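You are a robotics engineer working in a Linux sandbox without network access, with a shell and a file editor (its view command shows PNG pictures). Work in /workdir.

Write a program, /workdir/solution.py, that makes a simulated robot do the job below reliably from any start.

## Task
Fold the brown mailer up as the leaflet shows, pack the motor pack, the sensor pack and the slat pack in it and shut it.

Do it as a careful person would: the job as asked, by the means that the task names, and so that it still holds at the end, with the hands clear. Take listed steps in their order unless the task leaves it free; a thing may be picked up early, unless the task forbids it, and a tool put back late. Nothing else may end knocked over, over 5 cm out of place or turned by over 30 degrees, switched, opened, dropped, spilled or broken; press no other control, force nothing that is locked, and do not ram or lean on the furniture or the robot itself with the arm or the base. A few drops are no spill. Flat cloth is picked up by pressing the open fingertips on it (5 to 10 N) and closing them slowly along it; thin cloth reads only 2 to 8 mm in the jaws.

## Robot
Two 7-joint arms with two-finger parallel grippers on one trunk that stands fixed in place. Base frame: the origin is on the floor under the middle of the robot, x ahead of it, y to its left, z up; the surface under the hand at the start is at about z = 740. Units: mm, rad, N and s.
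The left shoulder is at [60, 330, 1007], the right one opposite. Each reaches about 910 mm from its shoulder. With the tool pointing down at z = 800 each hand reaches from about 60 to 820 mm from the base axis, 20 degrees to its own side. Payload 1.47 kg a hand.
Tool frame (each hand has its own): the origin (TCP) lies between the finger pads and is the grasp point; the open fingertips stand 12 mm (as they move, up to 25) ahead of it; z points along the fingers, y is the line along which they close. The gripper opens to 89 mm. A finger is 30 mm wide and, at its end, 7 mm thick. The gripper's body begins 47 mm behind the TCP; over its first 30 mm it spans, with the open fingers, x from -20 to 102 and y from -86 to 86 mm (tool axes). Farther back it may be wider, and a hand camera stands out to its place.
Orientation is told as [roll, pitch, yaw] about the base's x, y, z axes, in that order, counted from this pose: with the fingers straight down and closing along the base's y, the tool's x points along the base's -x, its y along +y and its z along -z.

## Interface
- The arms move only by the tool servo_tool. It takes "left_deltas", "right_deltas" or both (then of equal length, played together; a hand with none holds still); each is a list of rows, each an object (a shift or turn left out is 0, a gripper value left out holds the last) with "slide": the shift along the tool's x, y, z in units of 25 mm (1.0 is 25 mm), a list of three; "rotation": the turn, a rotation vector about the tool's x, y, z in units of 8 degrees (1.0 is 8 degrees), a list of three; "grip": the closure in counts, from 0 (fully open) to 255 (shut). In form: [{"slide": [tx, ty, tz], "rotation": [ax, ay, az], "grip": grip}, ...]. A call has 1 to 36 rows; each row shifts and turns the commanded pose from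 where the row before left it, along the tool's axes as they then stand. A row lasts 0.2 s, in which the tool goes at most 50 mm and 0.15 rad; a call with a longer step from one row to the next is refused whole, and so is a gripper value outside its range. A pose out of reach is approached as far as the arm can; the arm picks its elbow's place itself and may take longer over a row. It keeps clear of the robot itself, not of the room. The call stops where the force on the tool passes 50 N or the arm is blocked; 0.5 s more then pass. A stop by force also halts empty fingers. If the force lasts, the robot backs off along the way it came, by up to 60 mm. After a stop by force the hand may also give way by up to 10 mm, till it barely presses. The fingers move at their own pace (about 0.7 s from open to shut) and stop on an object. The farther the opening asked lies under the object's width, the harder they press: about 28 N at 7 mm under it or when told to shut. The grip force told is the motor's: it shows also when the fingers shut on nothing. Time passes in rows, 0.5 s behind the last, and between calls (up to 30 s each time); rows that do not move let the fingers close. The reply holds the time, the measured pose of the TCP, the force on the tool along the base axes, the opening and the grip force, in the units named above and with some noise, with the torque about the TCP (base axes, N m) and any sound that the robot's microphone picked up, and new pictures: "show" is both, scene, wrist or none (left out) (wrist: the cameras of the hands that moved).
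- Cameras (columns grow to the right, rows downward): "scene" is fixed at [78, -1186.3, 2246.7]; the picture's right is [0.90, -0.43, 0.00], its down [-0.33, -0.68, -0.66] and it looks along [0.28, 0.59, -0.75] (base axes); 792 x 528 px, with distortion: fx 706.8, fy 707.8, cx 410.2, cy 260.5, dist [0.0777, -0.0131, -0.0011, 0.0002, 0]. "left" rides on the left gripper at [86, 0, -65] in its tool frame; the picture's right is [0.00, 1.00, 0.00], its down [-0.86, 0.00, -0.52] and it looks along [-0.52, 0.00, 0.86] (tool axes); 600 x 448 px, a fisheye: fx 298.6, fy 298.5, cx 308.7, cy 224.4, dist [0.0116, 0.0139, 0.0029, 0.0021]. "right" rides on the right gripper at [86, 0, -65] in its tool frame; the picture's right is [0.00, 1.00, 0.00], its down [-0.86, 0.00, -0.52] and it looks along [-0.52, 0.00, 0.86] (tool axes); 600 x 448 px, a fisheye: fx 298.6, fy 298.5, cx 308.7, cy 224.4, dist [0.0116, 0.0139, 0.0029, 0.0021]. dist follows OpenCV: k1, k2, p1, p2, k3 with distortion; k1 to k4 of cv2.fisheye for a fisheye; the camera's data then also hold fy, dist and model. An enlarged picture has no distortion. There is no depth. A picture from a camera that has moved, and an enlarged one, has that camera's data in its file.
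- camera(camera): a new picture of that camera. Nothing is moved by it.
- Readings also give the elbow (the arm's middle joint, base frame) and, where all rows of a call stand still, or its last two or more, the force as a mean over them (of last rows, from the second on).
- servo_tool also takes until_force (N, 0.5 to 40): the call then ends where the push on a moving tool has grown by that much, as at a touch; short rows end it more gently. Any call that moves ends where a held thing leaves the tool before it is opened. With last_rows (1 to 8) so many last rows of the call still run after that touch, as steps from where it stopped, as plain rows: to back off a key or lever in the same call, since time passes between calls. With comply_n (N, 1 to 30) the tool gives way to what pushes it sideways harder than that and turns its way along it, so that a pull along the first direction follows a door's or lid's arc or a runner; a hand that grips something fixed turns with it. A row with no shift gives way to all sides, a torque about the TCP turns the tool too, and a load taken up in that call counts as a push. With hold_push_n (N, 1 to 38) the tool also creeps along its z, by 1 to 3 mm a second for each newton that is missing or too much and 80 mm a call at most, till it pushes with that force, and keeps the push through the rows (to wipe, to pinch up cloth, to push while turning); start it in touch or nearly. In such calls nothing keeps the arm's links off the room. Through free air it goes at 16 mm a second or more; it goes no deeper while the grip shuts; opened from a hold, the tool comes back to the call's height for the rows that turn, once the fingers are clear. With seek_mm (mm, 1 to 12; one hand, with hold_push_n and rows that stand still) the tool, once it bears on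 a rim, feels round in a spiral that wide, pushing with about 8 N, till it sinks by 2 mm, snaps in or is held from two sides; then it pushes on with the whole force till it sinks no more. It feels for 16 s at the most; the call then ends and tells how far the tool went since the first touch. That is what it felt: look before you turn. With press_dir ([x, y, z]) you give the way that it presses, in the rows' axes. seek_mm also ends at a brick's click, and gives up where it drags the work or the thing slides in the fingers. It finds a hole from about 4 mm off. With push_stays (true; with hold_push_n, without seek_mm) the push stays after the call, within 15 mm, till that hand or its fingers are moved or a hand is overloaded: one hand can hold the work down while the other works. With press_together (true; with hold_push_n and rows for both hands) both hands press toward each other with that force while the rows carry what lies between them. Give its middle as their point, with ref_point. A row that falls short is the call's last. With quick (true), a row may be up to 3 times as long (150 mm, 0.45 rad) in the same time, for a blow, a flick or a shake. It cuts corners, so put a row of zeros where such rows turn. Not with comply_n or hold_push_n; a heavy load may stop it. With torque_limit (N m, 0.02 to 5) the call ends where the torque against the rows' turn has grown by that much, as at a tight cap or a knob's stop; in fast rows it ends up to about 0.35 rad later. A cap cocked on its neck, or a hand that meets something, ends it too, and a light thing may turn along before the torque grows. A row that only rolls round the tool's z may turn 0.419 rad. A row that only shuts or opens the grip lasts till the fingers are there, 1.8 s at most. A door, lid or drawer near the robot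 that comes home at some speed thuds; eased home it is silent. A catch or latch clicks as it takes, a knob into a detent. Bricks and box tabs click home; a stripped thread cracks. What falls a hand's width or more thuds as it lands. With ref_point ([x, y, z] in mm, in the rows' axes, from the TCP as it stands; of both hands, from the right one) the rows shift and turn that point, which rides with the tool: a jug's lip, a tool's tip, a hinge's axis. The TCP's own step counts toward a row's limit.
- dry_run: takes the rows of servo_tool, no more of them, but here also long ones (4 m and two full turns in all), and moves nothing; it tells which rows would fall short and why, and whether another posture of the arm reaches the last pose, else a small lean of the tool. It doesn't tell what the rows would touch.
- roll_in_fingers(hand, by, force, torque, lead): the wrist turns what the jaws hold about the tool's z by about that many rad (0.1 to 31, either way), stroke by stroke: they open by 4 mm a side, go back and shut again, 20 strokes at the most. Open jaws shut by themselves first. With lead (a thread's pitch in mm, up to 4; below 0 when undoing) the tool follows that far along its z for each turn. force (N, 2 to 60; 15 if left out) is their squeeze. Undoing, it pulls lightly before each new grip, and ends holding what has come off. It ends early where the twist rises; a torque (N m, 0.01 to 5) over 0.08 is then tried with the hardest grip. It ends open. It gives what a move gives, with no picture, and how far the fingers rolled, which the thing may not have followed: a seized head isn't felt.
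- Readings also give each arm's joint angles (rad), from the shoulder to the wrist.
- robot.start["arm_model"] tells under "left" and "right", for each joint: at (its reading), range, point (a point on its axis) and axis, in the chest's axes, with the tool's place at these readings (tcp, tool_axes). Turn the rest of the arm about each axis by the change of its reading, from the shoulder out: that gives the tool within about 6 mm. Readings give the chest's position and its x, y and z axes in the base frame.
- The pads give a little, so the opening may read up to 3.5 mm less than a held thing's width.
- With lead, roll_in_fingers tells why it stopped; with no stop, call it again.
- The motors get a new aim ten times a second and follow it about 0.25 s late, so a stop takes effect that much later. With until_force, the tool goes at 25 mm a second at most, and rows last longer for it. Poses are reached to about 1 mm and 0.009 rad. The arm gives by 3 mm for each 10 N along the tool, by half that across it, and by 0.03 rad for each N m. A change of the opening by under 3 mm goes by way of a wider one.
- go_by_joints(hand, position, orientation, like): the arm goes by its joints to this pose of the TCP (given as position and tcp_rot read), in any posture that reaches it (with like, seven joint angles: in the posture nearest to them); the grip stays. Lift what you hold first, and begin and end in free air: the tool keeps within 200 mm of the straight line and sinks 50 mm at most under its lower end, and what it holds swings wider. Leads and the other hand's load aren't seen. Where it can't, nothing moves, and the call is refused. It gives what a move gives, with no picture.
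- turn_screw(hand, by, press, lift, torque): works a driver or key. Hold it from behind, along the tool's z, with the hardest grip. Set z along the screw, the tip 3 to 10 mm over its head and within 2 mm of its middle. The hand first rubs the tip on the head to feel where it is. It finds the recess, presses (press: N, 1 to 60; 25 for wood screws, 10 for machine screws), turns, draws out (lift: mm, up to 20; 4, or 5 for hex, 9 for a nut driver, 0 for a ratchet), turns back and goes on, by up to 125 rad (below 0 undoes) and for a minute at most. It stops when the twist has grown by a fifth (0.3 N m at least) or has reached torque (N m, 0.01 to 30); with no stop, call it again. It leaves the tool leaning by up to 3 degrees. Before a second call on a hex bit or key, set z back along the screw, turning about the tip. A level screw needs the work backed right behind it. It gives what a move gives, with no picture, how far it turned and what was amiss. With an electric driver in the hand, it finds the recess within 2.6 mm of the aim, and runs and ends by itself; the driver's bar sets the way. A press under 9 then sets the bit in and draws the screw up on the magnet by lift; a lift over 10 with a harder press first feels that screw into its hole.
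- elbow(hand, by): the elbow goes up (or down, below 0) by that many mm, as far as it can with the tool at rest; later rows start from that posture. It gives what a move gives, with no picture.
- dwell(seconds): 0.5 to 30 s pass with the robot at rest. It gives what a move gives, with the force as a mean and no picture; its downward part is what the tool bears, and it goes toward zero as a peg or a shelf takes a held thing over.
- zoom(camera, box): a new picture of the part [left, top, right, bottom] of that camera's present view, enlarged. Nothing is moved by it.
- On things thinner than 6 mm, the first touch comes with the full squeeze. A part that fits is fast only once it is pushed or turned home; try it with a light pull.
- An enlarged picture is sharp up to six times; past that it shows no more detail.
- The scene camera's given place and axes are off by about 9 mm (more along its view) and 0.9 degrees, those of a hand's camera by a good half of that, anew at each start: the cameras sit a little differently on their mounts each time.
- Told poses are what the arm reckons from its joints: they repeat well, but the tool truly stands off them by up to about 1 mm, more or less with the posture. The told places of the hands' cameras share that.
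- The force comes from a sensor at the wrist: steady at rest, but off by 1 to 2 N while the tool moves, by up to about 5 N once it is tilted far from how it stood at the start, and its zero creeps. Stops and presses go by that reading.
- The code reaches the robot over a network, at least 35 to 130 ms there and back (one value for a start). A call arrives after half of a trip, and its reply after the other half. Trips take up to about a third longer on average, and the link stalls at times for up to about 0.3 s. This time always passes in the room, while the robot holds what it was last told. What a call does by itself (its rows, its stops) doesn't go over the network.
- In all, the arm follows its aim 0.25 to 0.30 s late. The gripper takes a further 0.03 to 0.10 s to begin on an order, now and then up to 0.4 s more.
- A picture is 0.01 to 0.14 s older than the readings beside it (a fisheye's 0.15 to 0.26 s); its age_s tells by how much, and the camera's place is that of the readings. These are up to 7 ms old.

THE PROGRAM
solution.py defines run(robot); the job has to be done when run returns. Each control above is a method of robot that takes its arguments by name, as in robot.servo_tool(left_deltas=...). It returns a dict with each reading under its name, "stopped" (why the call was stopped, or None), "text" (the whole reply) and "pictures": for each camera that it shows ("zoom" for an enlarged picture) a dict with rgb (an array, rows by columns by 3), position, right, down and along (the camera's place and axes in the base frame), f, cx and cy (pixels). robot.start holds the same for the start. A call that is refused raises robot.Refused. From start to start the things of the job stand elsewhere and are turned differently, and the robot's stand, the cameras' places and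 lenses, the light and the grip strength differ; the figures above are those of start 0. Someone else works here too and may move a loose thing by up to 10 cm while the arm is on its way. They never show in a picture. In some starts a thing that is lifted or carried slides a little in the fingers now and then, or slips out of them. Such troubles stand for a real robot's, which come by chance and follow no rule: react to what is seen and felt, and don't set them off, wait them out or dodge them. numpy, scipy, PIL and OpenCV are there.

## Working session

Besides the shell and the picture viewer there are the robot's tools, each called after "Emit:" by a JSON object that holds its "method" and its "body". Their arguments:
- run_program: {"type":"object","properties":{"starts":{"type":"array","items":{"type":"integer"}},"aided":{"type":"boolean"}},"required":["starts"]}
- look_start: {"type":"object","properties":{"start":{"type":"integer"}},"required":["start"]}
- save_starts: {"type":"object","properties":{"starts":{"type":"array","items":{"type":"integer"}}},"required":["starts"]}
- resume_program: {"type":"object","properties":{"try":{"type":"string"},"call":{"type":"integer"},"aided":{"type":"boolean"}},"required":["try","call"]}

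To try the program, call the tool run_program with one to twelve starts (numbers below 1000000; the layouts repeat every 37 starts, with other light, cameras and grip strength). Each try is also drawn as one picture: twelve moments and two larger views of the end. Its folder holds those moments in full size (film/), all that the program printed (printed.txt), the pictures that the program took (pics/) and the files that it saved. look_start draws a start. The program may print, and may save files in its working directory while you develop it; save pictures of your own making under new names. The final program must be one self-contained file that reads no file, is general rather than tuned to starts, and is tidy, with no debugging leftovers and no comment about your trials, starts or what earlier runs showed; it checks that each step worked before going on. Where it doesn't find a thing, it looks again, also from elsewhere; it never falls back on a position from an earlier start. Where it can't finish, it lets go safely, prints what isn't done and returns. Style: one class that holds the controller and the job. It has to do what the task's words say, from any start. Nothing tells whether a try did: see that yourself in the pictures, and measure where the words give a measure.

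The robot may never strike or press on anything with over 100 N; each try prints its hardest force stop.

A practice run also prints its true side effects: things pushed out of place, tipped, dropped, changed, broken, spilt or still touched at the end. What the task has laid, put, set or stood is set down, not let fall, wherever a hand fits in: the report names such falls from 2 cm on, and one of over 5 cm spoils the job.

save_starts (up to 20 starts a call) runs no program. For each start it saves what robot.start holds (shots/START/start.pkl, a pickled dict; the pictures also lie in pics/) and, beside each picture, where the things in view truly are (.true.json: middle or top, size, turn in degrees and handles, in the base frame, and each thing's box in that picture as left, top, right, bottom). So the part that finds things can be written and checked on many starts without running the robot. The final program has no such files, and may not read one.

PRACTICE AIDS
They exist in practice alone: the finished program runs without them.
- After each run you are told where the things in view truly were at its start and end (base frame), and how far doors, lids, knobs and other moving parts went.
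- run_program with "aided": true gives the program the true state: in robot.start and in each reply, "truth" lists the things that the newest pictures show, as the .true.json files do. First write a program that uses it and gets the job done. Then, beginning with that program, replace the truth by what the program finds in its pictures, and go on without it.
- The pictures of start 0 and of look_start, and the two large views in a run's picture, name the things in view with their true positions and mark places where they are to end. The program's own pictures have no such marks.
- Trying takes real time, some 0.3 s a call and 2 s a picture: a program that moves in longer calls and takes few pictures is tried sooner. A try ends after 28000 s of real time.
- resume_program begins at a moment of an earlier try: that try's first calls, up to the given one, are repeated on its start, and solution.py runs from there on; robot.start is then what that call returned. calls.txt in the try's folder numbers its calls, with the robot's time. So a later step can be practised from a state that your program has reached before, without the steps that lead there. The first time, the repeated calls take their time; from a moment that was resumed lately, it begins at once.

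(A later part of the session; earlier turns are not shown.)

```bash
cd /workdir && sed -n 1,480p dev/main.py
```

```text
"""Folds the brown mailer, packs the three packs in it and shuts it.

The mailer's frame has its origin on the table under the middle of the mailer's
floor, x towards its right wall, y towards its lid and z up. Lengths are in mm,
angles in degrees unless a name says otherwise.
"""
from collections import Counter, namedtuple
from contextlib import contextmanager, suppress
from functools import partial
from itertools import takewhile

import cv2
import numpy as np
from scipy.ndimage import binary_fill_holes, map_coordinates
from scipy.optimize import least_squares
from scipy.spatial.transform import Rotation

Pose = namedtuple("Pose", "p R opening")
View = namedtuple("View", "hand picture clear card telling")
Panel = namedtuple("Panel", "parent hinge axis outline")
Pack = namedtuple("Pack", "size grip_height ink hues")
X, Y, Z = np.eye(3)
BOTH = ("left", "right")
# The hand that works on each side of the mailer once its lid is towards the robot.
HANDS = {1: "left", -1: "right"}
TOOL_DOWN = np.diag([-1.0, 1.0, -1.0])
TABLE = 740.0
OPEN = 88.8
HALF_CARD = 1.4
HALF_FINGER = 15.5
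SCOOP = (-15.0, -40.0, 84.5)
# By how much a missed fold must fit a view better than the wanted one, from the first attempt at it to the last.
MARGINS = (0.004, 0.012, 0.02, 0.02)
PIVOT = np.array([0.0, 45.0, 0.0])
# Inside corners of the blank's outline, right then left: the corner and the outward normals of its two edges.
NOOKS = [((x * side, y), (side, 0), (across * side, along)) for side in (1, -1)
         for x, y, across, along in ((135, -55.5, 0, -1), (135, 55.5, 0, 1), (72.5, 214.4, 0.324, 0.946))]
# Pairs of those corners between which two fingertips hold the blank.
CAGES = [(0, 4), (0, 5), (3, 1), (3, 2), (4, 0), (5, 0), (1, 3), (2, 3)]
# A pack's ink is how much red, green and blue its print takes out of its label's white.
PACKS = {"sensor pack": Pack((36, 66, 20), 10.5, (0.50, 0.13, 0.58), (85, 140)),
         "slat pack": Pack((32, 56, 20), 10.5, (-0.05, 0.30, 0.62), (10, 27)),
         "motor pack": Pack((42, 72, 26), 18.7, (0.60, 0.42, 0.08), (210, 240))}
PACK_LEAN = 11.0
# Where the packs wait, from the grey table's near left corner.
PARKING = {"motor pack": (80, -50), "sensor pack": (40, 55), "slat pack": (40, 145)}
# Behind and left of these points, from the same corner, lie the folded shirts and the other table's work.
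TAKEN = [(165, -255), (125, 25)]
BASKET = -765.0
# Boxes round a hand in its tool frame, without the fingers: links, body and wrist, camera.
HAND_BOXES = [((-15, -86, -75), (15, 86, -35)), ((-45, -55, -290), (45, 55, -47)), ((38, -18, -128), (114, 18, -64))]


def vec(*values):
    return np.array(values, float)


def unit(v):
    return np.asarray(v, float) / (np.linalg.norm(v) + 1e-12)


def sin(angle):
    return np.sin(np.radians(angle))


def cos(angle):
    return np.cos(np.radians(angle))


def heading(v):
    return np.degrees(np.arctan2(v[1], v[0]))


def wrap(angle, period=360.0):
    return (angle + period / 2) % period - period / 2


def turn(rotvec):
    """Rotation matrix of a rotation vector given in degrees."""
    return cv2.Rodrigues(np.radians(np.asarray(rotvec, float)))[0]


def turn_of(R):
    return np.degrees(Rotation.from_matrix(R).as_rotvec())


def apart(a, b):
    """How far two poses are apart, a degree counted as a millimetre."""
    return np.linalg.norm(a.p - b.p) + np.linalg.norm(turn_of(a.R.T @ b.R))


def tip_ahead(opening):
    """How far the fingertips stand ahead of the TCP at this opening."""
    return np.sqrt(54.7 ** 2 - (opening / 2 - 9.4) ** 2) - 29.5


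def blend(keys, step):
    """Rows of numbers between the key rows, about `step` apart in the first column."""
    keys = np.array(keys, float)
    rows = [keys[0]]
    for a, b in zip(keys, keys[1:]):
        count = max(1, int(np.ceil(abs(b[0] - a[0]) / step)))
        rows += list(np.linspace(a, b, count + 1)[1:])
    return rows


def make_panels():
    """The blank's panels, parents first; those of the left and right side are named (name, -1) and (name, 1)."""
    middle = {
        "floor": (None, 0, [(88.3, -54), (88.3, 54)]),
        "front wall": ("floor", -54, [(85.8, -54), (85.8, -114.5), (10.5, -114.5), (7.4, -107), (1, -104)]),
        "back wall": ("floor", 54, [(85.8, 54), (85.8, 115.2)]),
        "lid": ("back wall", 115.2, [(78, 115.2), (78, 213), (72.5, 219.4)]),
        "flap": ("lid", 219.4, [(72.5, 219.4), (72.5, 258), (67, 269.5), (56, 275)])}
    ear = [(85, 56.5), (135, 56.5), (135, 97), (111, 111), (85, 112)]
    sided = {
        "front ear": ("front wall", 85, [(x, -y) for x, y in ear]),
        "back ear": ("back wall", 85, ear),
        "wing": ("lid", 77.2, [(77, 117), (92, 121), (104, 128), (118, 143), (129, 162), (129, 195), (77, 212.5)]),
        "outer wall": ("floor", 88.3, [(88.3, -55.5), (149.3, -55.5), (149.3, 55.5), (88.3, 55.5)]),
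        "wall top": ("outer wall", 149.3, [(149.3, -51.5), (156, -51.5), (156, 51.5), (149.3, 51.5)]),
        "inner wall": ("wall top", 156, [(156, -51.5), (216.5, -48.5), (216.5, 48.5), (156, 51.5)])}

    def both_faces(corners):
        line = np.vstack([np.linspace(a, b, int(np.hypot(*np.subtract(b, a)) / 7) + 1, endpoint=False)
                          for a, b in zip(corners, corners[1:] + corners[:1])])
        return np.array([np.c_[line, np.full(len(line), z)] for z in (0, 2 * HALF_CARD)])

    panels = {name: Panel(parent, vec(0, y, HALF_CARD), np.sign(y) * X,
                          both_faces(half + [(-a, b) for a, b in half[::-1]]))
              for name, (parent, y, half) in middle.items()}
    for side in (-1, 1):
        for name, (parent, x, corners) in sided.items():
            panels[name, side] = Panel(parent if parent in middle else (parent, side), vec(side * x, 0, HALF_CARD),
                                       -side * Y, both_faces(corners) * (side, 1, 1))
    return panels


PANELS = make_panels()


def mailer_outlines(station, folds):
    """The outlines of both faces of all panels in the base frame; a station is x, y and yaw."""
    frames, outlines = {None: (turn(Z * station[2]), vec(station[0], station[1], TABLE))}, []
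    for name, panel in PANELS.items():
        R, p = frames[panel.parent]
        bent = R @ turn(panel.axis * folds.get(name, 0.0))
        frames[name] = bent, p + (R - bent) @ panel.hinge
        outlines += list(panel.outline @ bent.T + frames[name][1])
    return outlines


def project(picture, mount, points):
    """Pixels of a hand camera for these points; `mount` is the shift and turn by which the camera sits off."""
    axes = np.array([picture["right"], picture["down"], picture["along"]]).T
    q = ((points - picture["position"]) @ axes - mount[:3]) @ turn(mount[3:])
    radius = np.hypot(q[..., 0], q[..., 1]) + 1e-9
    angle = np.arctan2(radius, q[..., 2])
    scale = angle * np.polyval([*picture["dist"][::-1], 1], np.minimum(angle, 1.4) ** 2) / radius
    return q[..., :2] * scale[..., None] * (picture["f"], picture["fy"]) + (picture["cx"], picture["cy"])


def card_mask(rgb, clear):
    """The largest patch of brown card in a picture."""
    smooth = cv2.GaussianBlur(rgb.astype(np.float32), (0, 0), 1.0) + 4
    warm, red = np.log(smooth[..., 0] / smooth[..., 2]), np.log(smooth[..., 0] / smooth[..., 1])
    lit = clear & (smooth[..., 0] > 25)
    grey = lit & (np.abs(warm + 0.05) < 0.25)
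    warm, red = warm - np.median(warm[grey]), red - np.median(red[grey])
    brown = lit & (warm > 0.2) & (red > 0.12 * warm) & (red < 0.62 * warm)
    if not brown.any():
        return brown
    card = (brown & (warm > 0.5 * np.median(warm[brown]))).astype(np.uint8)
    card = cv2.morphologyEx(cv2.medianBlur(card, 3), cv2.MORPH_CLOSE, np.ones((5, 5), np.uint8))
    _, labels, stats, _ = cv2.connectedComponentsWithStats(card)
    areas = np.r_[0, stats[1:, cv2.CC_STAT_AREA]]
    return (areas > 0.15 * areas.max())[labels]


def telling_mask(rgb, clear, card):
    """The pixels that show either card or surely no mailer: not its shaded inside, nor what lies in it."""
    hull = np.zeros(card.shape, np.uint8)
    if card.any():
        cv2.fillConvexPoly(hull, cv2.convexHull(cv2.findNonZero(np.uint8(card))), 1)
    unknown = (hull > 0) & (~clear | (cv2.blur(rgb, (3, 3)).max(axis=2) < 32))
    return clear & (card | ~binary_fill_holes(card | unknown))


def pack_match(image, step, name, shade):
    """How well the top of this pack, lengthwise down the image, matches round each pixel of a view from above.

    One end of the pack may get this much less light than its label.
    """
    (width, length, _), _, ink, _ = PACKS[name]

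    def colour(x, y, *size, source=image):
        mean = cv2.blur(source, [int(extent / step) | 1 for extent in size])
        return np.roll(mean, (-round(y / step), -round(x / step)), (0, 1))

    def step_between(a, b):
        return np.linalg.norm((a - b) / label, axis=2)

    label = np.maximum(colour(0, 0, 0.86 * width, 0.42 * length), 30)
    weakest, strongest = [[colour(side * 0.2 * width, 0, 0.4 * width, 0.36 * length, source=channel)
                           for side in (-1, 1)] for channel in (image.min(axis=2), image.max(axis=2))]
    whiteness = np.minimum(*weakest) / np.maximum(np.maximum(*strongest), 40)
    inks, edges, tests = [], [], [2.5 * (whiteness - 0.53)]
    for end in (-1, 1):
        y, size = 0.37 * end * length, 0.22 * length
        printed = colour(0, y, 0.9 * width, size)
        light = np.clip((printed / label).max(axis=2, keepdims=True) / (1 - min(ink)), 1 - shade, 1)
        taken = 1 - printed / label / light
        amount = taken @ unit(ink)
        beside = [step_between(printed, colour(side * (width / 2 + 4), y, 5, size)) for side in (-1, 1)]
        inks.append(amount - 2 * np.linalg.norm(taken - amount[..., None] * unit(ink), axis=2))
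        glare = printed.max(axis=2) > 248
        tests += [inks[-1] + 0.3 * glare, 1.5 * np.maximum(*beside)]
        edges += [step_between(*[colour(0, end * (length / 2 + d), width, 3) for d in (-2, 2)]),
                  step_between(*[colour(end * (width / 2 + d), 0, 3, length) for d in (-2, 2)])]
    footprint = np.ones((int(length / step), int(width / step) + 6), np.uint8)
    seen = cv2.erode(np.uint8(image[..., 0] + image[..., 2] > 0), footprint)
    return seen * np.min(tests + [np.maximum(*inks)], axis=0) * np.mean(np.sqrt(edges), axis=0) ** 2


def plain_match(image, step, name):
    """The same for a pack that has tumbled over and shows only its colour."""
    (_, length, height), _, _, (low, high) = PACKS[name]
    hue, saturation, value = cv2.split(cv2.cvtColor(cv2.blur(image, (3, 3)), cv2.COLOR_RGB2HSV))
    coloured = np.float32((hue > low) & (hue < high) & (saturation > 0.5) & (saturation * value > 24))
    return 0.11 * cv2.GaussianBlur(coloured, (0, 0), 0.4 * height / step, sigmaY=0.35 * length / step)


class MailerJob:
    def __init__(self, robot):
        self.robot = robot
        self.reply = robot.start
        self.shoulder = {"left": vec(60, 330, 1007), "right": vec(60, -330, 1007)}
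        self.aim = {hand: self.measured(hand) for hand in BOTH}
        self.room = None
        self.folds = {}
        self.springy = {"back wall", "lid"}
        self.mount = {hand: np.zeros(6) for hand in BOTH}
        self.station = vec(560, -200, 0)
        self.tumbled = set()
        self.blocked = Counter()
        self.clicks = 0
        self.ear_lean = -13.5

    @property
    def origin(self):
        return vec(*self.station[:2], TABLE)

    @property
    def yaw(self):
        return self.station[2]

    # ---- readings and motion ----

    def call(self, control, **arguments):
        """Calls one of the robot's controls, keeps its readings and counts the clicks that it heard."""
        self.reply = {**self.reply, **getattr(self.robot, control)(**arguments)}
        self.clicks += sum(line.count("click") for line in self.reply["text"].splitlines() if line.startswith("heard"))
        return self.reply

    def measured(self, hand):
        R = Rotation.from_euler("xyz", self.reply[hand + "_tcp_rot"]).as_matrix() @ TOOL_DOWN
        return Pose(vec(*self.reply[hand + "_position"]), R, self.reply[hand + "_opening"])

    def pinches(self, hand, layers=None):
        """Whether this hand's jaws are shut on card, or on so many layers of it."""
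        opening = self.measured(hand).opening
        return self.aim[hand].opening == 0 and (abs(opening - 3 * layers) < 1 + layers if layers else opening > 1.5)

    def resync(self, hand):
        self.aim[hand] = self.measured(hand)._replace(opening=self.aim[hand].opening)

    def send(self, paths, **options):
        """One servo call: each hand goes through its poses, one pose a row."""
        rows = {}
        for hand, path in paths.items():
            rows[hand + "_deltas"] = [
                {"slide": (a.R.T @ (b.p - a.p) / 25).tolist(),
                 "rotation": (turn_of(a.R.T @ b.R) / 8).tolist(),
                 "grip": int(np.clip(round(255 * (1 - b.opening / OPEN)), 0, 255))}
                for a, b in zip([self.aim[hand]] + path, path)]
            self.aim[hand] = path[-1]
        self.call("servo_tool", **rows, **options)
        trouble = self.reply["stopped"] or ("out of reach" in self.reply["text"] and "out of reach")
        if trouble or options:
            for hand in paths:
                self.resync(hand)
        return trouble

    def wrist_angles(self, hand, pose):
        """The tool's lean (a rotation vector) and the heading of its camera.

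        The heading is counted so that it never passes the arm's own shoulder,
        where the last joint has its stop.
        """
        axis = np.cross(-Z, pose.R[:, 2])
        lean = unit(axis) * np.degrees(np.arctan2(np.linalg.norm(axis), -pose.R[2, 2]))
        outward = heading(pose.p - 200 * pose.R[:, 2] - self.shoulder[hand])
        return np.r_[lean, outward + wrap(heading(turn(-lean) @ pose.R[:, 0]) - outward)]

    def steps(self, hand, poses, speed, free=False):
        """Rows from the present aim through the poses; `free` unwinds the wrist on the way."""
        rows = []
        for a, b in zip([self.aim[hand], *poses], poses):
            start, end = self.wrist_angles(hand, a), self.wrist_angles(hand, b)
            if not free:
                end[3] = start[3] + wrap(end[3] - start[3])
            swing = np.linalg.norm(end[:3] - start[:3]) + abs(end[3] - start[3])
            count = int(np.ceil(max(np.linalg.norm(b.p - a.p) / (0.2 * speed), swing / 8.3, 1)))
            for t in np.arange(1, count + 1) / count:
                w = start + t * (end - start)
                R = turn(w[:3]) @ turn(Z * (w[3] + 180)) @ TOOL_DOWN
                rows.append(Pose(a.p + t * (b.p - a.p), R, a.opening + t * (b.opening - a.opening)))
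        return rows

    def play(self, rows):
        """Sends the rows of one hand or both; a stop that only tells of a moving hand's lost touch is passed over."""
        holders = [hand for hand in BOTH if hand not in rows and self.pinches(hand)]
        while count := max(map(len, rows.values())):
            rows = {hand: path + path[-1:] * (count - len(path)) for hand, path in rows.items()}
            trouble, done = self.send({hand: path[:36] for hand, path in rows.items()}), 36
            if not all(map(self.pinches, holders)):
                raise RuntimeError("the mailer slipped out of the jaws")
            if trouble and "left the tool" not in trouble:
                raise RuntimeError(f"a move ended early ({trouble})")
            if trouble:
                gaps = [[apart(row, self.aim[hand]) for row in path[:36]] for hand, path in rows.items()]
                done = min(np.argmin(np.sum(gaps, axis=0)) + 1, count - 1)
            rows = {hand: self.steps(hand, path[done:], 240.0) for hand, path in rows.items()}

    def move(self, hand, *poses, speed=120.0):
        self.play({hand: self.steps(hand, poses, speed)})

    def together(self, poses):
        """These hands go through their poses at once, in free air."""
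        self.play({hand: self.steps(hand, path, 230.0, free=True) for hand, path in poses.items()})
        for hand in poses:
            self.resync(hand)

    def fly(self, hand, *poses):
        self.together({hand: poses})

    def straighten(self, hand, pose):
        """Takes the hand to this pose by its joints, with the elbow over the line from shoulder to hand."""
        side = 1 if hand == "left" else -1
        outward = heading(pose.p - self.shoulder[hand])
        like = np.radians([-side * outward, 15, 0, 90, 0, 80, side * wrap(heading(pose.R[:, 0]) - outward)])
        with suppress(self.robot.Refused):
            self.call("go_by_joints", hand=hand, position=pose.p.tolist(), like=like.tolist(),
                      orientation=Rotation.from_matrix(pose.R @ TOOL_DOWN).as_euler("xyz").tolist())
            self.resync(hand)

    def above(self, pose, height):
        """The same pose with the TCP at this height over the table."""
        return pose._replace(p=vec(pose.p[0], pose.p[1], TABLE + height))

    def shifted(self, pose, shift):
        """The same pose shifted along the mailer's axes."""
        return pose._replace(p=pose.p + turn(Z * self.yaw) @ shift)

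    def swung(self, pose, point, rotvec):
        """The same pose turned round a point, about the mailer's axes."""
        R = turn(turn(Z * self.yaw) @ rotvec)
        return pose._replace(p=point + R @ (pose.p - point), R=R @ pose.R)

    def wait(self, seconds):
        self.call("dwell", seconds=seconds)

    def grip(self, hand, opening):
        self.send({hand: [self.aim[hand]._replace(opening=opening)]})
        return self.measured(hand).opening

    def touch(self, hand, shift, newtons=3.0):
        """Goes along the mailer's axes till the hand meets something; tells whether it did."""
        rows = self.steps(hand, [self.shifted(self.aim[hand], shift)], max(10.0, np.linalg.norm(shift) / 7))
        return bool(self.send({hand: rows}, until_force=newtons))

    def press(self, hand, newtons, rows):
        """Presses straight down through the rows and goes on pressing afterwards."""
        self.send({hand: rows}, hold_push_n=newtons, press_dir=(-self.aim[hand].R[2]).tolist(), push_stays=True)

    def back_off(self, hand):
        """Sets down or lets go of what the hand holds and draws it back along its fingers, or else to its own side."""
        with suppress(RuntimeError, self.robot.Refused):
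            self.resync(hand)
            opening = self.measured(hand).opening
            if opening > self.aim[hand].opening + 1:
                if opening > 15:
                    self.touch(hand, -150 * Z)
                self.grip(hand, min(opening + 14, OPEN))
        for shift in (-90 * self.aim[hand].R[:, 2], 0.4 * self.shoulder[hand] * Y + 30 * Z):
            with suppress(RuntimeError, self.robot.Refused):
                return self.move(hand, self.aim[hand]._replace(p=self.aim[hand].p + shift), speed=80.0)

    @contextmanager
    def guarded(self, *hands):
        """Ends a move that has gone wrong by drawing these hands back; the next look tells what is to do."""
        try:
            yield
        except RuntimeError as trouble:
            print(f"Drawing back: {trouble}.")
            for hand in hands:
                self.back_off(hand)

    # ---- seeing ----

    def pixels(self, view, points):
        return project(view.picture, self.mount[view.hand], points)

    def view(self, hand, picture=None):
        """A picture of this hand's camera, with the pixels that no hand hides and those that show card."""
        picture = picture or self.call("camera", camera=hand)["pictures"][hand]
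        clear = np.zeros(picture["rgb"].shape[:2], np.uint8)
        cv2.circle(clear, (int(picture["cx"]), int(picture["cy"])), int(picture["f"]), 1, -1)
        clear = cv2.erode(clear, np.ones((7, 7), np.uint8), borderValue=0)
        lattice = np.array(list(np.ndindex(3, 3, 3))) / 2
        for other in BOTH:
            pose = self.measured(other)
            half, tip = pose.opening / 2, tip_ahead(pose.opening)
            boxes = [box for side in (-1, 1)
                     for box in (((-17, side * (half - 2), -35), (19, side * (half + 16), tip + 3)),
                                 ((-15, side * half, -50), (17, side * (half + 32), tip - 38)))]
            for low, high in boxes + (HAND_BOXES if other != hand else [((-20, -86, -60), (30, 86, -42))]):
                corners = pose.p + (low + lattice * np.subtract(high, low)) @ pose.R.T
                corners = corners[(corners - picture["position"]) @ picture["along"] > 0]
                if len(corners):
                    hull = cv2.convexHull(project(picture, self.mount[hand], corners).astype(np.int32))
                    cv2.fillConvexPoly(clear, hull, 0)
        card = card_mask(picture["rgb"], clear > 0)
        return View(hand, picture, clear > 0, card, telling_mask(picture["rgb"], clear > 0, card))

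    def silhouette(self, view, outlines):
        shape = np.zeros(view.card.shape, np.uint8)
        pixels = np.round(16 * self.pixels(view, np.vstack(outlines))).astype(np.int32)
        for polygon in np.split(pixels, np.cumsum([len(outline) for outline in outlines[:-1]])):
            cv2.fillPoly(shape, [polygon], 1, shift=4)
        return shape > 0

    def mismatch(self, views, station, folds):
        """The share of the mailer's picture in which model and views disagree."""
        outlines = mailer_outlines(station, {**self.folds, **folds})
        shapes = [self.silhouette(view, outlines) & view.telling for view in views]
        return (sum(np.sum(shape ^ view.card) + 200 for shape, view in zip(shapes, views))
                / sum(np.sum(shape | view.card) + 200 for shape, view in zip(shapes, views)))

    def centred(self, views, station, folds):
        """The station shifted till the middle of the model's silhouette lies on that of the card."""
        for _ in range(3):
            outlines = mailer_outlines(station, {**self.folds, **folds})
            middle, slopes, gaps = np.vstack(outlines).mean(axis=0), [0.01 * np.eye(2)], [np.zeros(2)]
            for view in views:
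                shapes = view.card, self.silhouette(view, outlines) & view.telling
                card, model = [vec(m["m10"], m["m01"], m["m00"] + 1) for m in map(cv2.moments, np.uint8(shapes))]
                weight = min(card[2], model[2]) / 1e4
                slopes.append(weight * (self.pixels(view, middle + np.array([X, Y])) - self.pixels(view, middle)).T)
                gaps.append(weight * (card[:2] / card[2] - model[:2] / model[2]))
            station = station + np.r_[np.linalg.lstsq(np.vstack(slopes), np.hstack(gaps), rcond=None)[0], 0]
        return station

    def fit(self, views, station, folds, calibrate=False):
        """Station and fold angles, or station and camera mounts, for which the model's rim lies on the card's."""
        names, hands = list(folds), list(self.mount) if calibrate else []
        first = values = np.hstack([station, [folds[name] for name in names], *[self.mount[hand] for hand in hands], 0])
        spread = np.hstack([[100] * 3, [2] * len(names), [8, 8, 8, 0.8, 0.8, 0.8] * len(hands), 0.2])
        depths = [sum(sign * np.maximum(cv2.distanceTransform(np.uint8(area), cv2.DIST_L2, 5) - 0.5, 0)
                      for sign, area in ((1, view.card), (-1, ~view.card))) for view in views]

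        def model(values):
            self.mount.update(zip(hands, values[3 + len(names):-1].reshape(-1, 6)))
            return mailer_outlines(values[:3], {**self.folds, **dict(zip(names, values[3:]))})

        def rim(view, outlines):
            inner = cv2.erode(np.uint8(self.silhouette(view, outlines)), np.ones((3, 3), np.uint8))
            usable = cv2.erode(np.uint8(view.telling), np.ones((7, 7), np.uint8)) > inner
            return map_coordinates(np.uint8(usable), self.pixels(view, np.vstack(outlines)).T[::-1], order=0) > 0
```

```bash
cd /workdir && for s in 1016 1022; do echo == $s; grep -n -B12 -A8 "limit" runs/076_start$s/log.txt | cut -c1-260; done; for s in 1003 1005 1011; do echo == $s; grep -n -B4 -A2 "SHIRT" runs/076_start$s/log.txt | cut -c1-200; done
```

```text
== 1016
1-look_round() #17 room 356,290
2-park_packs() #59 room 356,290
3-lay_blank #63  m2 599,-153,116    
4-lay_blank #72  m2 518,-155,-154    
5-lay_blank #81  m2 423,-131,-89    
6:  steer l #85 e 6,-9,-125 F -1,0,1 q [ 0.6 -0.2  1.4] stopped in row 10 (right hand): the force on the tool passed its limit at 50 N (the readings are from after the stop); the command
7:  steer r #85 e -3,-1,-126 F -1,0,1 q [ 0.4 -0.2 -1.6] stopped in row 10 (right hand): the force on the tool passed its limit at 50 N (the readings are from after the stop); the command
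8:  > Drawing back: a move ended early (stopped in row 10 (right hand): the force on the tool passed its limit at 50
9-lay_blank #91  m2 428,-129,-89    
10-raise_wal #108  m2,14 430,-127,-90    
11-bw #121  m3,11,38 430,-128,-90    
12-fw #137  m3,8,10,7 438,-128,-93    
13-turn_roun #148  m2 454,-118,90   bw=73 fw=88 
14-fold_ears #160  m2,4,2,4 454,-118,90   rbe=87 rfe=91 
15-hold_wall #174  m3 455,-118,90   bw=88 rbe=90 
16-fold_ears #186  m3,4,3,4 456,-118,90   lbe=92 lfe=90 
== 1022
1-look_round() #17 room 358,288
2-park_packs() #59 room 358,288
3-lay_blank #63  m3 486,-220,-120    
4-lay_blank #72  m3 426,-132,-90    
5:  steer l #76 e 7,-9,-125 F -1,1,1 q [ 0.6 -0.1  1.5] stopped in row 9 (right hand): the force on the tool passed its limit at 50 N (the readings are from after the stop); the commande
6:  steer r #76 e -3,-1,-126 F 0,0,0 q [ 0.1  0.  -1.6] stopped in row 9 (right hand): the force on the tool passed its limit at 50 N (the readings are from after the stop); the commande
7:  > Drawing back: a move ended early (stopped in row 9 (right hand): the force on the tool passed its limit at 50 
8-lay_blank #82  m3 431,-129,-89    
9-raise_wal #99  m3,18 432,-128,-90    
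10-bw #112  m4,8,39 433,-129,-90    
11-fw #127  m5,10,12,8 437,-134,-92    
12-turn_roun #138  m4 455,-116,90   bw=73 fw=88 
13-fold_ears #150  m4,6,4,6 456,-116,90   rbe=87 rfe=92 
14-hold_wall #164  m4 455,-114,90   bw=91 rbe=90 
15-fold_ears #176  m4,5,4,6 455,-114,90   lbe=92 lfe=93 
== 1003
== 1005
39-tf #414  m6,9 433,-8,91   bw=91 tf=47 | l:3
40-l #424  m8,29 446,-8,91   l=27 
41-l #435  m6,15,20 450,-9,91   l=83 tf=95 
42-shut_lid #444  m6,14,20 451,-9,91   l=91 tf=88 | l:82 tf:96
43:  SHIRT #447 [ 8. -3.  6.]
44-  lid seen 94
45-END 974.4 
== 1011
39-l #400  m8,30 448,-56,92   l=27 
40-  tuck_in l #405 lost row 4 (left hand):  58.1 69.9
41-l #411  m5,12,19 451,-56,92   l=91 tf=89 | l:82 tf:96
42-shut_lid #420  m5,12,19 452,-58,92    | l:82 tf:96
43:  SHIRT #423 [14. -1.  9.]
44-  lid seen 94
45-END 922.2 fw=86
```

```bash
cd /workdir && sed -n 480,950p dev/main.py
```

```text
        def errors(values):
            points = np.vstack(model(values))
            inside = [map_coordinates(depth, self.pixels(view, points[chosen]).T[::-1], float, 1, "nearest")
                      for view, depth, chosen in zip(views, depths, rims)]
            return np.r_[np.hstack(inside) - values[-1], (values - first) / spread]

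        for tolerance in (5.0, 2.0, 1.0):
            rims = [rim(view, model(values)) for view in views]
            values = least_squares(errors, values, bounds=(first - 6 * spread, first + 6 * spread),
                                   loss="cauchy", f_scale=tolerance, max_nfev=15).x
        model(values)
        return values[:3], dict(zip(names, values[3:]))

    def find_mailer(self, views, guess, folds, turns):
        """Station, these fold angles refined, and mismatch of the mailer, sought at these turns from a guess."""
        searched = min((self.centred(views, guess + angle * Z, folds) for angle in turns),
                       key=lambda station: self.mismatch(views, station, folds))
        fits = [self.fit(views, station, folds) for station in (guess, searched)]
        return min([(*fit, self.mismatch(views, *fit)) for fit in fits], key=lambda fit: fit[2])

    def from_above(self, view, station, reach, step, height):
        """The view laid on a level plane round a station, with each point's x and y and its pixel in the view."""
        line = np.arange(-reach, reach + step, step)
        grid = np.dstack(np.meshgrid(line, line)) @ turn(Z * station[2])[:2, :2].T + station[:2]
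        pixels = self.pixels(view, np.dstack([grid, np.full(grid.shape[:2], TABLE + height)])).astype(np.float32)
        image = cv2.remap(np.float32(view.picture["rgb"] * view.clear[..., None]), pixels, None, cv2.INTER_LINEAR)
        return image, grid, pixels

    def find_pack(self, view, name, middle, reach, inside=False):
        """The match, x, y and yaw of the likeliest place of a pack round a point, in the box or on the free table."""
        best, top = vec(0, middle[0], middle[1], 0), PACKS[name].size[2] + 2 * HALF_CARD * inside
        box = np.uint8(self.silhouette(view, mailer_outlines(self.station, self.folds)) & bool(self.folds))
        for reach, step, turns in ((reach + 45, 3.0, range(0, 180, 15)), (56, 1.0, range(-12, 13, 2))):
            found = []
            for angle in turns:
                image, grid, pixels = self.from_above(view, best[1:] + angle * Z, reach, step, top)
                if inside:
                    elsewhere = np.any(abs((grid - self.station[:2]) @ turn(Z * self.yaw)[:2, :2]) > (68, 40), axis=2)
                else:
                    taken = np.all([grid < self.room] + [grid > self.room + corner for corner in TAKEN], axis=3)
                    elsewhere = taken.any(axis=0) | (cv2.remap(box, pixels, None, cv2.INTER_NEAREST) > 0)
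                match = pack_match(image, step, name, 0.35 * inside)
                if name in self.tumbled:
                    match = np.maximum(match, plain_match(image, step, name))
                match[elsewhere] = -1
                found.append((match.max(), *grid.reshape(-1, 2)[np.argmax(match)], best[3] + angle))
            best = vec(*max(found))
        return best

    def find_corner(self, view):
        """The near right corner of the blue table, or None."""
        image, grid, _ = self.from_above(view, vec(350, 330, 0), 330, 2.0, 0.0)
        hue, saturation, value = cv2.split(cv2.cvtColor(cv2.blur(image, (3, 3)), cv2.COLOR_RGB2HSV))
        bluish = (abs(hue - 196) < 13) & (saturation > 0.4) & (value > 45)
        _, labels, stats, _ = cv2.connectedComponentsWithStats(np.uint8(bluish))
        areas = np.r_[0, stats[1:, cv2.CC_STAT_AREA]]
        if areas.max() < 2000:
            return None
        blue = labels == np.argmax(areas)
        fronts, sides = [np.where(blue, grid[..., k], np.inf).min(axis=1 - k) for k in (0, 1)]
        return vec(*[np.percentile(line[np.isfinite(line)], 15) for line in (fronts, sides)])

    def upright(self, hand, spot, height, camera):
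        """The open hand pointing down, as near to this spot and camera heading as the arm allows."""
        shoulder = self.shoulder[hand][:2]
        outward = np.asarray(spot[:2]) - shoulder
        spot = shoulder + unit(outward) * np.clip(np.linalg.norm(outward), 300, 770 - 0.55 * height)
        camera = heading(outward) + np.clip(wrap(camera - heading(outward)), -150, 150)
        return Pose(vec(*spot, TABLE + height), self.attitude(0, 0, camera), OPEN)

    def lookout(self, hand, camera=0.0, height=315.0):
        """The pose from which this hand overlooks the mailer from its own side."""
        side = 1 if hand == "left" else -1
        middle = np.vstack(mailer_outlines(self.station, self.folds)).mean(axis=0)
        return self.upright(hand, middle + (30, 220 * side, 0), height, camera * side)

    def look(self, poses):
        """Views from these poses, to which the hands go up first and then across."""
        with self.guarded(*poses):
            self.together({hand: [self.above(self.aim[hand], max(self.aim[hand].p[2] - TABLE, 190)), pose]
                           for hand, pose in poses.items()})
        for hand in poses:
            if abs(self.reply[hand + "_joint angles"][2]) > 0.5:
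                self.straighten(hand, self.measured(hand))
        self.wait(0.5)
        return [self.view(hand) for hand in poses]

    def survey(self, goal=(), *misses, hands=BOTH, margin=MARGINS[0]):
        """Takes the mailer's station and folds over from a look, repeated if it is not where it was expected.

        Tells whether the folds are those of the goal, that is, no miss fits better by more than the margin.
        """
        loose = {name: self.folds[name] for name in sorted(self.springy) if name in self.folds}
        for camera, swing, limit in ((0, 30, 0.13), (0, 180, 0.1), (50, 180, 0.12), (100, 180, 0.12), (25, 180, 0.16)):
            views = self.look({hand: self.lookout(hand, camera) for hand in hands})
            fits = [self.find_mailer(views, self.station, {**loose, **dict(folds)}, range(-swing, swing + 1, 15))
                    for folds in (goal, *misses)]
            station, folds, mismatch = best = min(fits, key=lambda fit: fit[2] + margin * (fit is not fits[0]))
            expected = np.hypot(*(station - self.station)[:2]) < 45
            if mismatch < 0.22:
                self.station = station
            if mismatch < limit and expected:
                self.folds.update(folds)
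                return best is fits[0]
        raise RuntimeError("the mailer does not look as it should")

    def achieve(self, action, goal, *misses, hands=BOTH):
        """Repeats an action of these hands till the mailer is seen with the fold angles of the goal."""
        for margin in MARGINS:
            with self.guarded(*hands):
                action()
            if self.survey(goal, *misses, hands=hands, margin=margin):
                return
        raise RuntimeError("a fold does not stay")

    # ---- poses in the mailer's frame ----

    @staticmethod
    def attitude(lean_x, lean_y, camera):
        """Tool axes for a wrist that leans towards x and y, with the camera at this heading."""
        return turn(vec(-lean_y, lean_x, 0)) @ turn(Z * (camera + 180)) @ TOOL_DOWN

    @staticmethod
    def bulge(R, normal):
        """How far the middle of the shut fingertips stands off a plane that they touch."""
        n = R.T @ normal
        return max(HALF_FINGER * abs(n[0]) + 6 * abs(n[1]), 8 * abs(n[0]) + 13.5 * abs(n[1]) - 9 * abs(n[2]))

    def at(self, tip, R, opening=0.0, side=1):
        """The pose with the middle of the fingertips at `tip`; side -1 mirrors it to the left."""
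        mirror = np.diag([side, 1.0, 1.0])
        frame = turn(Z * self.yaw)
        R = frame @ mirror @ R @ np.diag([1.0, side, 1.0])
        return Pose(self.origin + frame @ mirror @ tip - tip_ahead(opening) * R[:, 2], R, opening)

    def sweep(self, hinge, flat, inward, keys, side=1, step=7.0):
        """Poses in which the shut fingers push a flap round its crease.

        A key is (fold angle, radius, lean to x, lean to y, camera heading).
        """
        poses = []
        for angle, radius, *attitude in blend(keys, step):
            R = self.attitude(*attitude)
            along = cos(angle) * flat + sin(angle) * inward
            normal = sin(angle) * flat - cos(angle) * inward
            poses.append(self.at(hinge + radius * along + (self.bulge(R, normal) + HALF_CARD) * normal, R, side=side))
        return poses

    def edge_sweep(self, hinge, flat, length, face, keys, side=1):
        """Poses in which a narrow side of the shut fingers pushes a flap up by its far edge.

        A key is (fold angle, lean to x, lean to y, camera heading); `face` is 1 for the camera's side.
        """
        poses = []
        for angle, *attitude in blend(keys, 5.0):
            R = self.attitude(*attitude)
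            edge = hinge + length * (cos(angle) * flat + sin(angle) * Z)
            poses.append(self.at(edge + 17 * R[:, 2] - face * (HALF_FINGER + HALF_CARD) * R[:, 0], R, side=side))
        return poses

    def scoop(self, hinge_y, length, last):
        """Poses in which the left hand takes the overhanging front edge up on its slanted fingers."""
        hinge = vec(25 if hinge_y < 0 else -25, hinge_y, HALF_CARD)
        return (self.edge_sweep(hinge, -Y, length, 1, [(-500 / length, *SCOOP), (50, *SCOOP)])
                + self.sweep(hinge, -Y, Z, [(50, length - 17, *SCOOP)] + last)[1:])

    def hold(self, hand, pose, approach=80 * Z, newtons=24.0):
        self.fly(hand, self.shifted(pose, approach), self.shifted(pose, 12 * Z))
        self.move(hand, self.shifted(pose, 3 * Z))
        self.press(hand, newtons, [self.aim[hand]] * 5)

    def rise(self, hand, height):
        self.fly(hand, self.above(self.aim[hand], height))

    def bench(self, depth, y, limits, yaw):
        """A station this far behind the table's edge, as near to y as the limits from its left end allow."""
        return vec(self.room[0] + depth, np.clip(y, *(self.room[1] + vec(*limits))), yaw)

    # ---- the blank and the room ----

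    def look_round(self):
        """Finds the blank, the cameras' true mounts and the near left corner of the grey table."""
        views = [self.view(hand, self.reply["pictures"][hand]) for hand in BOTH]
        for hand, spot, camera in (("left", (500, 180), 100), ("right", (500, -380), -100)):
            self.straighten(hand, self.upright(hand, spot, 300, camera))
        for _ in range(3):
            self.station = self.find_mailer(views, self.station, {}, range(0, 360, 15))[0]
            views = []
            for camera, height in ((170, 260), (90, 190), (0, 315)):
                views += self.look({hand: self.lookout(hand, camera, height) for hand in BOTH})
            self.station, _, mismatch = self.find_mailer(views, self.station, {}, range(-30, 31, 15))
            if mismatch < 0.14:
                break
        else:
            raise RuntimeError("the mailer's blank is nowhere to be seen")
        self.station = self.fit(views, self.station, {}, calibrate=True)[0]
        for spot in ((400, 200), (450, 380), (300, 60)):
            corner = self.find_corner(*self.look({"left": self.upright("left", spot, 315, 0)}))
            if corner is not None:
                self.room = corner + (160, 0)
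                return
        raise RuntimeError("the blue table is nowhere to be seen")

    def nook_pose(self, hand, nook, station, gap):
        """The shut fingertips on the table in an inside corner of the blank, its pivot at the station."""
        frame = turn(Z * station[2])
        corner = vec(station[0], station[1], TABLE) + frame @ (vec(*nook[0], 0) - PIVOT)
        outward = (corner - self.shoulder[hand])[:2]
        lean = np.clip((np.linalg.norm(outward) - 670) / 4.5, 0, 25)
        R = turn(Z * heading(outward)) @ self.attitude(-lean, 0, 90)
        normals = np.c_[nook[1:], (0, 0)] @ frame.T
        standoff = gap + abs(normals @ R[:, :2]) @ (HALF_FINGER, 5)
        tip = corner + np.r_[np.linalg.solve(normals[:, :2], standoff), self.bulge(R, Z)]
        return Pose(tip - tip_ahead(0) * R[:, 2], R, 0.0)

    def within_bounds(self, poses):
        """Whether these poses are in reach, on the free part of the table and clear of each other's arms."""
        arms = []
        for hand, pose in poses.items():
            outward, spot = (pose.p - self.shoulder[hand])[:2], pose.p[:2] - self.room
            free = np.all(spot > (0, BASKET + 35)) and np.any(spot + 15 < TAKEN[0])
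            if not (free and 280 < np.linalg.norm(outward) < 785):
                return False
            arms.append(np.linspace(pose.p[:2] - 0.6 * outward, pose.p[:2], 12))
        return len(arms) == 1 or np.linalg.norm(arms[0][:, None] - arms[1], axis=2).min() > 150

    def course(self, nooks, stations):
        """The pivot's way through the stations, as far as the hands can go in these corners."""
        course = [self.station + turn(Z * self.yaw) @ PIVOT]
        for station in stations:
            count = int(np.linalg.norm((station - course[-1]) * (1, 1, 3)) / 8) + 1
            course += list(np.linspace(course[-1], station, count + 1)[1:])
        return list(takewhile(lambda station: self.within_bounds(
            {hand: self.nook_pose(hand, nook, station, 2.5) for hand, nook in nooks.items()}), course))

    def steer(self, nooks, course):
        """Slides the blank along the course with the fingertips that stand on the table in these corners."""
        starts = {hand: self.nook_pose(hand, nook, course[0], 10.0) for hand, nook in nooks.items()}
        self.together({hand: [self.above(pose, 150), self.shifted(pose, 6 * Z)] for hand, pose in starts.items()})
        stops = ([(course[0], gap) for gap in (10, 10, 8, 6, 4)] + [(station, 2.5) for station in course]
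                 + [(course[-1], 2.5), (course[-1], 7.0)])
        paths = {}
        for hand, nook in nooks.items():
            self.touch(hand, -10 * Z)
            lift = (self.aim[hand].p[2] - 2 - starts[hand].p[2]) * Z
            paths[hand] = [self.shifted(self.nook_pose(hand, nook, *stop), lift) for stop in stops]
            paths[hand].append(self.above(paths[hand][-1], 150))
        self.together(paths)
        self.station = course[-1] - turn(Z * course[-1][2]) @ PIVOT

    def lay_blank(self):
        """Lays the blank with its front wall over the table's edge, facing the gap between the shoulders."""
        goal = self.bench(124, -125, (-520, -402), -90)
        goal[2] += heading(goal[:2] - (-100, -125))
        for attempt in range(14):
            self.survey()
            frame = turn(Z * self.yaw)
            pivot = self.station + frame @ PIVOT
            goal[2] = self.yaw + wrap(goal[2] - self.yaw)
            if np.all(abs(pivot - goal) < (8 + attempt / 3, 15, 5 + attempt / 6)):
                return
            way = [vec(*(self.room + (188, -505 + 35 * max(0, -cos(yaw)) ** 2)), yaw)
                   for yaw in np.linspace(self.yaw, goal[2], int(abs(goal[2] - self.yaw) / 20) * 2)]
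            past_shirts = vec(*(self.room + (158, -472)), goal[2])
            if way or pivot[0] > past_shirts[0] + 10:
                way.append(past_shirts)
            # The blank has play between the fingertips, so they go a little past the goal.
            way.append(goal + np.clip(goal - [pivot, *way][-1], -5, 5) * X)
            cages = [{"left": NOOKS[a], "right": NOOKS[b]} for a, b in CAGES]
            cages.sort(key=lambda cage: frame[1, :2] @ np.subtract(cage["right"][0], cage["left"][0]))
            plan = max([(cage, self.course(cage, way)) for cage in cages], key=lambda plan: len(plan[1]))
            if len(plan[1]) < 3:
                shoves = [({hand: nook}, self.course({hand: nook}, [pivot + 40 * frame @ unit(PIVOT - (*nook[0], 0))]))
                          for hand in BOTH for nook in NOOKS]
                shoves = [shove for shove in shoves if len(shove[1]) > 2]
                if not shoves:
                    raise RuntimeError("the blank lies out of reach")
                plan = min(shoves, key=lambda shove: np.linalg.norm(shove[1][-1] - way[0]))
            with self.guarded(*plan[0]):
                self.steer(*plan)
        raise RuntimeError("the blank does not come to lie at the table's edge")

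    # ---- front and back wall ----

    def break_back_crease(self):
        """Holds the back wall down, stands the floor up and tips it back, which lifts the lid off the table."""
        self.hold("right", self.at(vec(40, 91, 12), self.attitude(22, 27, 95.5)))
        path = self.scoop(54, 168.5, [(103, 142, *SCOOP)])
        start = self.shifted(path[0], -19 * Y)
        self.fly("left", self.above(start, 150), start)
        self.move("left", *path)
        self.move("left", *path[:10:-1], self.shifted(path[11], vec(0, -50, 20)), speed=150.0)
        self.fly("left", self.at(vec(-200, -60, 190), self.attitude(-30, 0, 30)))
        R = self.attitude(22, 0, 90)
        self.rise("right", 150)
        self.fly("right", self.at(vec(40, -15, 150), R))
        self.move("right", self.at(vec(40, -15, 90), R), self.at(vec(40, -30, 15), R), speed=60.0)
        self.rise("right", 110)

    def raise_back_wall(self):
        """Folds the back wall far past upright and keeps it there, so that it springs back to nearly upright."""
        hinge, first = vec(0, 54, HALF_CARD), min(self.folds["back wall"] - 9, 50)
        up = self.edge_sweep(hinge, Y, 221, -1, [(first, 15, -12, 88), (60, 15, 0, 90), (88, 15, 6, 91)])
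        over = self.sweep(hinge, Y, Z, [(92, 204, 15, 14, 92), (103, 185, 15, 24, 93), (116, 145, 15, 25, 93),
                                        (128, 100, 15, 15, 92), (136, 80, 15, 8, 91), (144, 76, 15, 5, 91)])
        self.hold("left", self.at(vec(-147, -5, 8), self.attitude(-38, 0, 90)))
        self.fly("right", self.at(vec(190, 150, 180), self.attitude(15, -8, 90)),
                 self.shifted(up[0], vec(150, 0, 20)), up[0])
        self.move("right", *up, *over, speed=150.0)
        self.wait(24)
        self.move("right", *over[::-1], self.shifted(over[0], vec(0, 20, 50)), speed=200.0)
        self.rise("left", 110)

    def raise_front_wall(self):
        path = self.scoop(-54, 60.5, [(90, 40, *SCOOP), (144, 46, -15, -34, 85.5)])
        start = self.shifted(path[0], -19 * Y)
        self.fly("right", self.at(vec(200, 70, 260), self.attitude(25, 0, 90)))
        self.hold("right", self.at(vec(82, 14, 8), self.attitude(36, -5, 90)), vec(70, 0, 60))
        self.fly("left", self.at(vec(-165, -140, 110), self.attitude(*SCOOP)), self.above(start, 80), start)
        self.move("left", *path, speed=60.0)
        self.wait(24)
        self.move("left", *path[:13:-2], self.shifted(path[14], vec(0, -20, 50)))
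        self.fly("left", self.at(vec(-330, -20, 200), self.attitude(0, 0, 90)))
        self.fly("right", *[self.shifted(self.aim["right"], shift) for shift in (vec(20, 0, 30), vec(90, 0, 90))])

    def raise_walls(self):
        for _ in range(3):
            self.lay_blank()
            with self.guarded(*BOTH):
                self.break_back_crease()
            if self.survey({"back wall": 37, "lid": 1}, {"back wall": 0, "lid": 0}):
                break
        else:
            raise RuntimeError("the back wall does not come up")
        self.achieve(self.raise_back_wall, *[{"back wall": angle} for angle in (81, 59, 37)])
        self.achieve(self.raise_front_wall, *[{"front wall": angle} for angle in (81, 50, 25, 0)])

    # ---- holding and sliding the mailer ----

    def pinch_card(self, hand, layers):
        self.grip(hand, 0.0)
        if not self.pinches(hand, layers):
            raise RuntimeError(f"the {hand} hand did not get hold of the card")

    def take_front_wall(self):
        def grip(opening):
            return self.at(vec(50, -55, 27), self.attitude(15, -2, 0), opening, -1)

        start = self.shifted(grip(45.0), -6 * Y)
        self.fly("right", self.above(start, 120), start)
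        self.move("right", grip(12.0), speed=10.0)
        self.pinch_card("right", 1)

    def hold_side_wall(self, side):
        """Sees to it that the hand on this side holds the box by its side wall."""
        def grip(opening):
            return self.at(vec(85, -12, 34), self.attitude(0, -25, -90), opening, side)

        hand = HANDS[side]
        for attempt in range(4):
            if self.pinches(hand, 3) and apart(self.aim[hand], grip(0.0)) < 14:
                return
            if self.pinches(hand) or attempt:
                self.back_off(hand)
                self.stand_by(side)
                self.survey(hands=[hand])
            with suppress(RuntimeError):
                self.fly(hand, self.shifted(grip(36.0), vec(0, -35, 85)), grip(36.0))
                self.move(hand, grip(16.0))
                self.grip(hand, 0.0)
        raise RuntimeError(f"the {hand} hand did not get hold of the box")

    def release(self, hand):
        self.grip(hand, 36.0)
        self.fly(hand, self.shifted(self.above(self.aim[hand], 130), -20 * Y))

    def let_go(self, side):
        self.release(HANDS[side])
        self.stand_by(side)

    def stand_by(self, side):
        self.fly(HANDS[side], self.at(vec(200, -60, 170), self.attitude(10, 0, -60), side=side))

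    def stands_at(self, station):
        error = self.station - station
        return np.hypot(*error[:2]) < 25 and abs(wrap(error[2])) < 10

    def slide(self, stations):
        """Slides the mailer that the right hand holds through the stations."""
        frame, held, path = turn(Z * self.yaw), self.aim["right"], []
        spot, R = frame.T @ (held.p - self.origin), frame.T @ held.R
        for station in stations:
            for self.station in np.linspace(self.station, station, int(abs(station[2] - self.yaw) / 7) + 2)[1:]:
                frame = turn(Z * self.yaw)
                path.append(held._replace(p=self.origin + frame @ spot, R=frame @ R))
        self.move("right", *path, speed=90.0)

    def turn_round(self):
        """Takes the mailer by its front wall and turns it clockwise till its lid is towards the robot."""
        middle = self.room + (np.clip(530 - self.room[0], 125, 173), -505)
        depth = np.clip(480 - self.room[0], 80, 100)
        for _ in range(3):
            yaw = self.yaw - 90 - wrap(self.yaw - 180)
            way = [vec(*middle, self.yaw), vec(*middle, yaw)] if abs(self.yaw - yaw) > 25 else []
            goal = self.bench(depth, -60, (-423, -405), yaw)
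            self.fly("left", self.upright("left", self.origin + (-20, 380, 0), 290, 0))
            if self.yaw - yaw > 120:
                self.fly("right", self.at(vec(200, -80, 130), self.attitude(10, 0, 150)))
            with self.guarded("right"):
                self.take_front_wall()
                self.slide(way + [goal])
            self.survey({"front wall": 88}, hands=["left"])
            if self.pinches("right", 1) and self.stands_at(goal):
                return
            self.release("right")
        raise RuntimeError("the mailer could not be turned round")

    def slide_box(self, y=40.0, limits=(-400, -245)):
        """Slides the box along the table's edge, by default to where both hands reach over it beside the packs."""
        goal = self.bench(75, y, limits, self.yaw + wrap(90 - self.yaw))
        for _ in range(4):
            if self.stands_at(goal):
                return
            self.fly("left", self.upright("left", self.room + (40, 100), 280, 0))
            self.hold_side_wall(-1)
            with self.guarded("right"):
                self.slide([goal])
                self.let_go(-1)
            self.survey(hands=["left"])
        raise RuntimeError("the box could not be slid along the table")

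    # ---- ears and side walls ----

    def push_ears(self, side):
        hand = HANDS[side]
        path = self.sweep(vec(85, 57, 26), X, -Y, [(-25, 38, 40, 5, 0), (30, 38, 40, 0, 0), (90, 36, 38, -10, -15),
                                                   (120, 36, 25, -18, -45), (158, 40, 8, -20, -75)], side, 10.0)
        self.fly(hand, self.at(vec(200, -20, 120), self.attitude(30, 0, 0), side=side),
                 self.shifted(path[0], vec(60 * side, 0, 40)), path[0])
        self.move(hand, *path)
        self.wait(4)
        self.move(hand, *path[:9:-1], self.shifted(path[10], vec(45 * side, -10, 50)))
        path = self.sweep(vec(85, -57, 22), X, Y, [(-25, 36, 8, 0, 0), (90, 36, 8, 0, -20), (158, 40, 0, 0, -20)],
                          side, 10.0)
        self.fly(hand, self.shifted(path[0], vec(40 * side, 0, 55)), self.shifted(path[0], 50 * Z), path[0])
        self.move(hand, *path)
        self.wait(4)
        self.move(hand, *path[:8:-1], self.shifted(path[9], vec(10 * side, 0, 60)))

    def take_anew(self):
        """Lets go of the mailer, looks at it and takes it back to its place by its front wall."""
        for side in HANDS:
            self.let_go(side)
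        self.survey({"back wall": 78, "front wall": 82})
        self.stand_by(-1)
        self.turn_round()

    def fold_ears(self, side):
        """Pushes the ears of one side in; that is done again if they do not stay or the mailer has given way."""
        outcomes = [{("front ear", side): front, ("back ear", side): back} for front in (92, 0) for back in (88, 0)]
        for margin in MARGINS:
            if side < 0:
                self.hold_walls_upright()
            before = self.station
            with self.guarded(HANDS[side]):
                self.push_ears(side)
                folded = self.survey(*outcomes, hands=[HANDS[side]], margin=margin)
                if folded and np.linalg.norm(self.station - before) < 9:
                    return
            self.take_anew()
```

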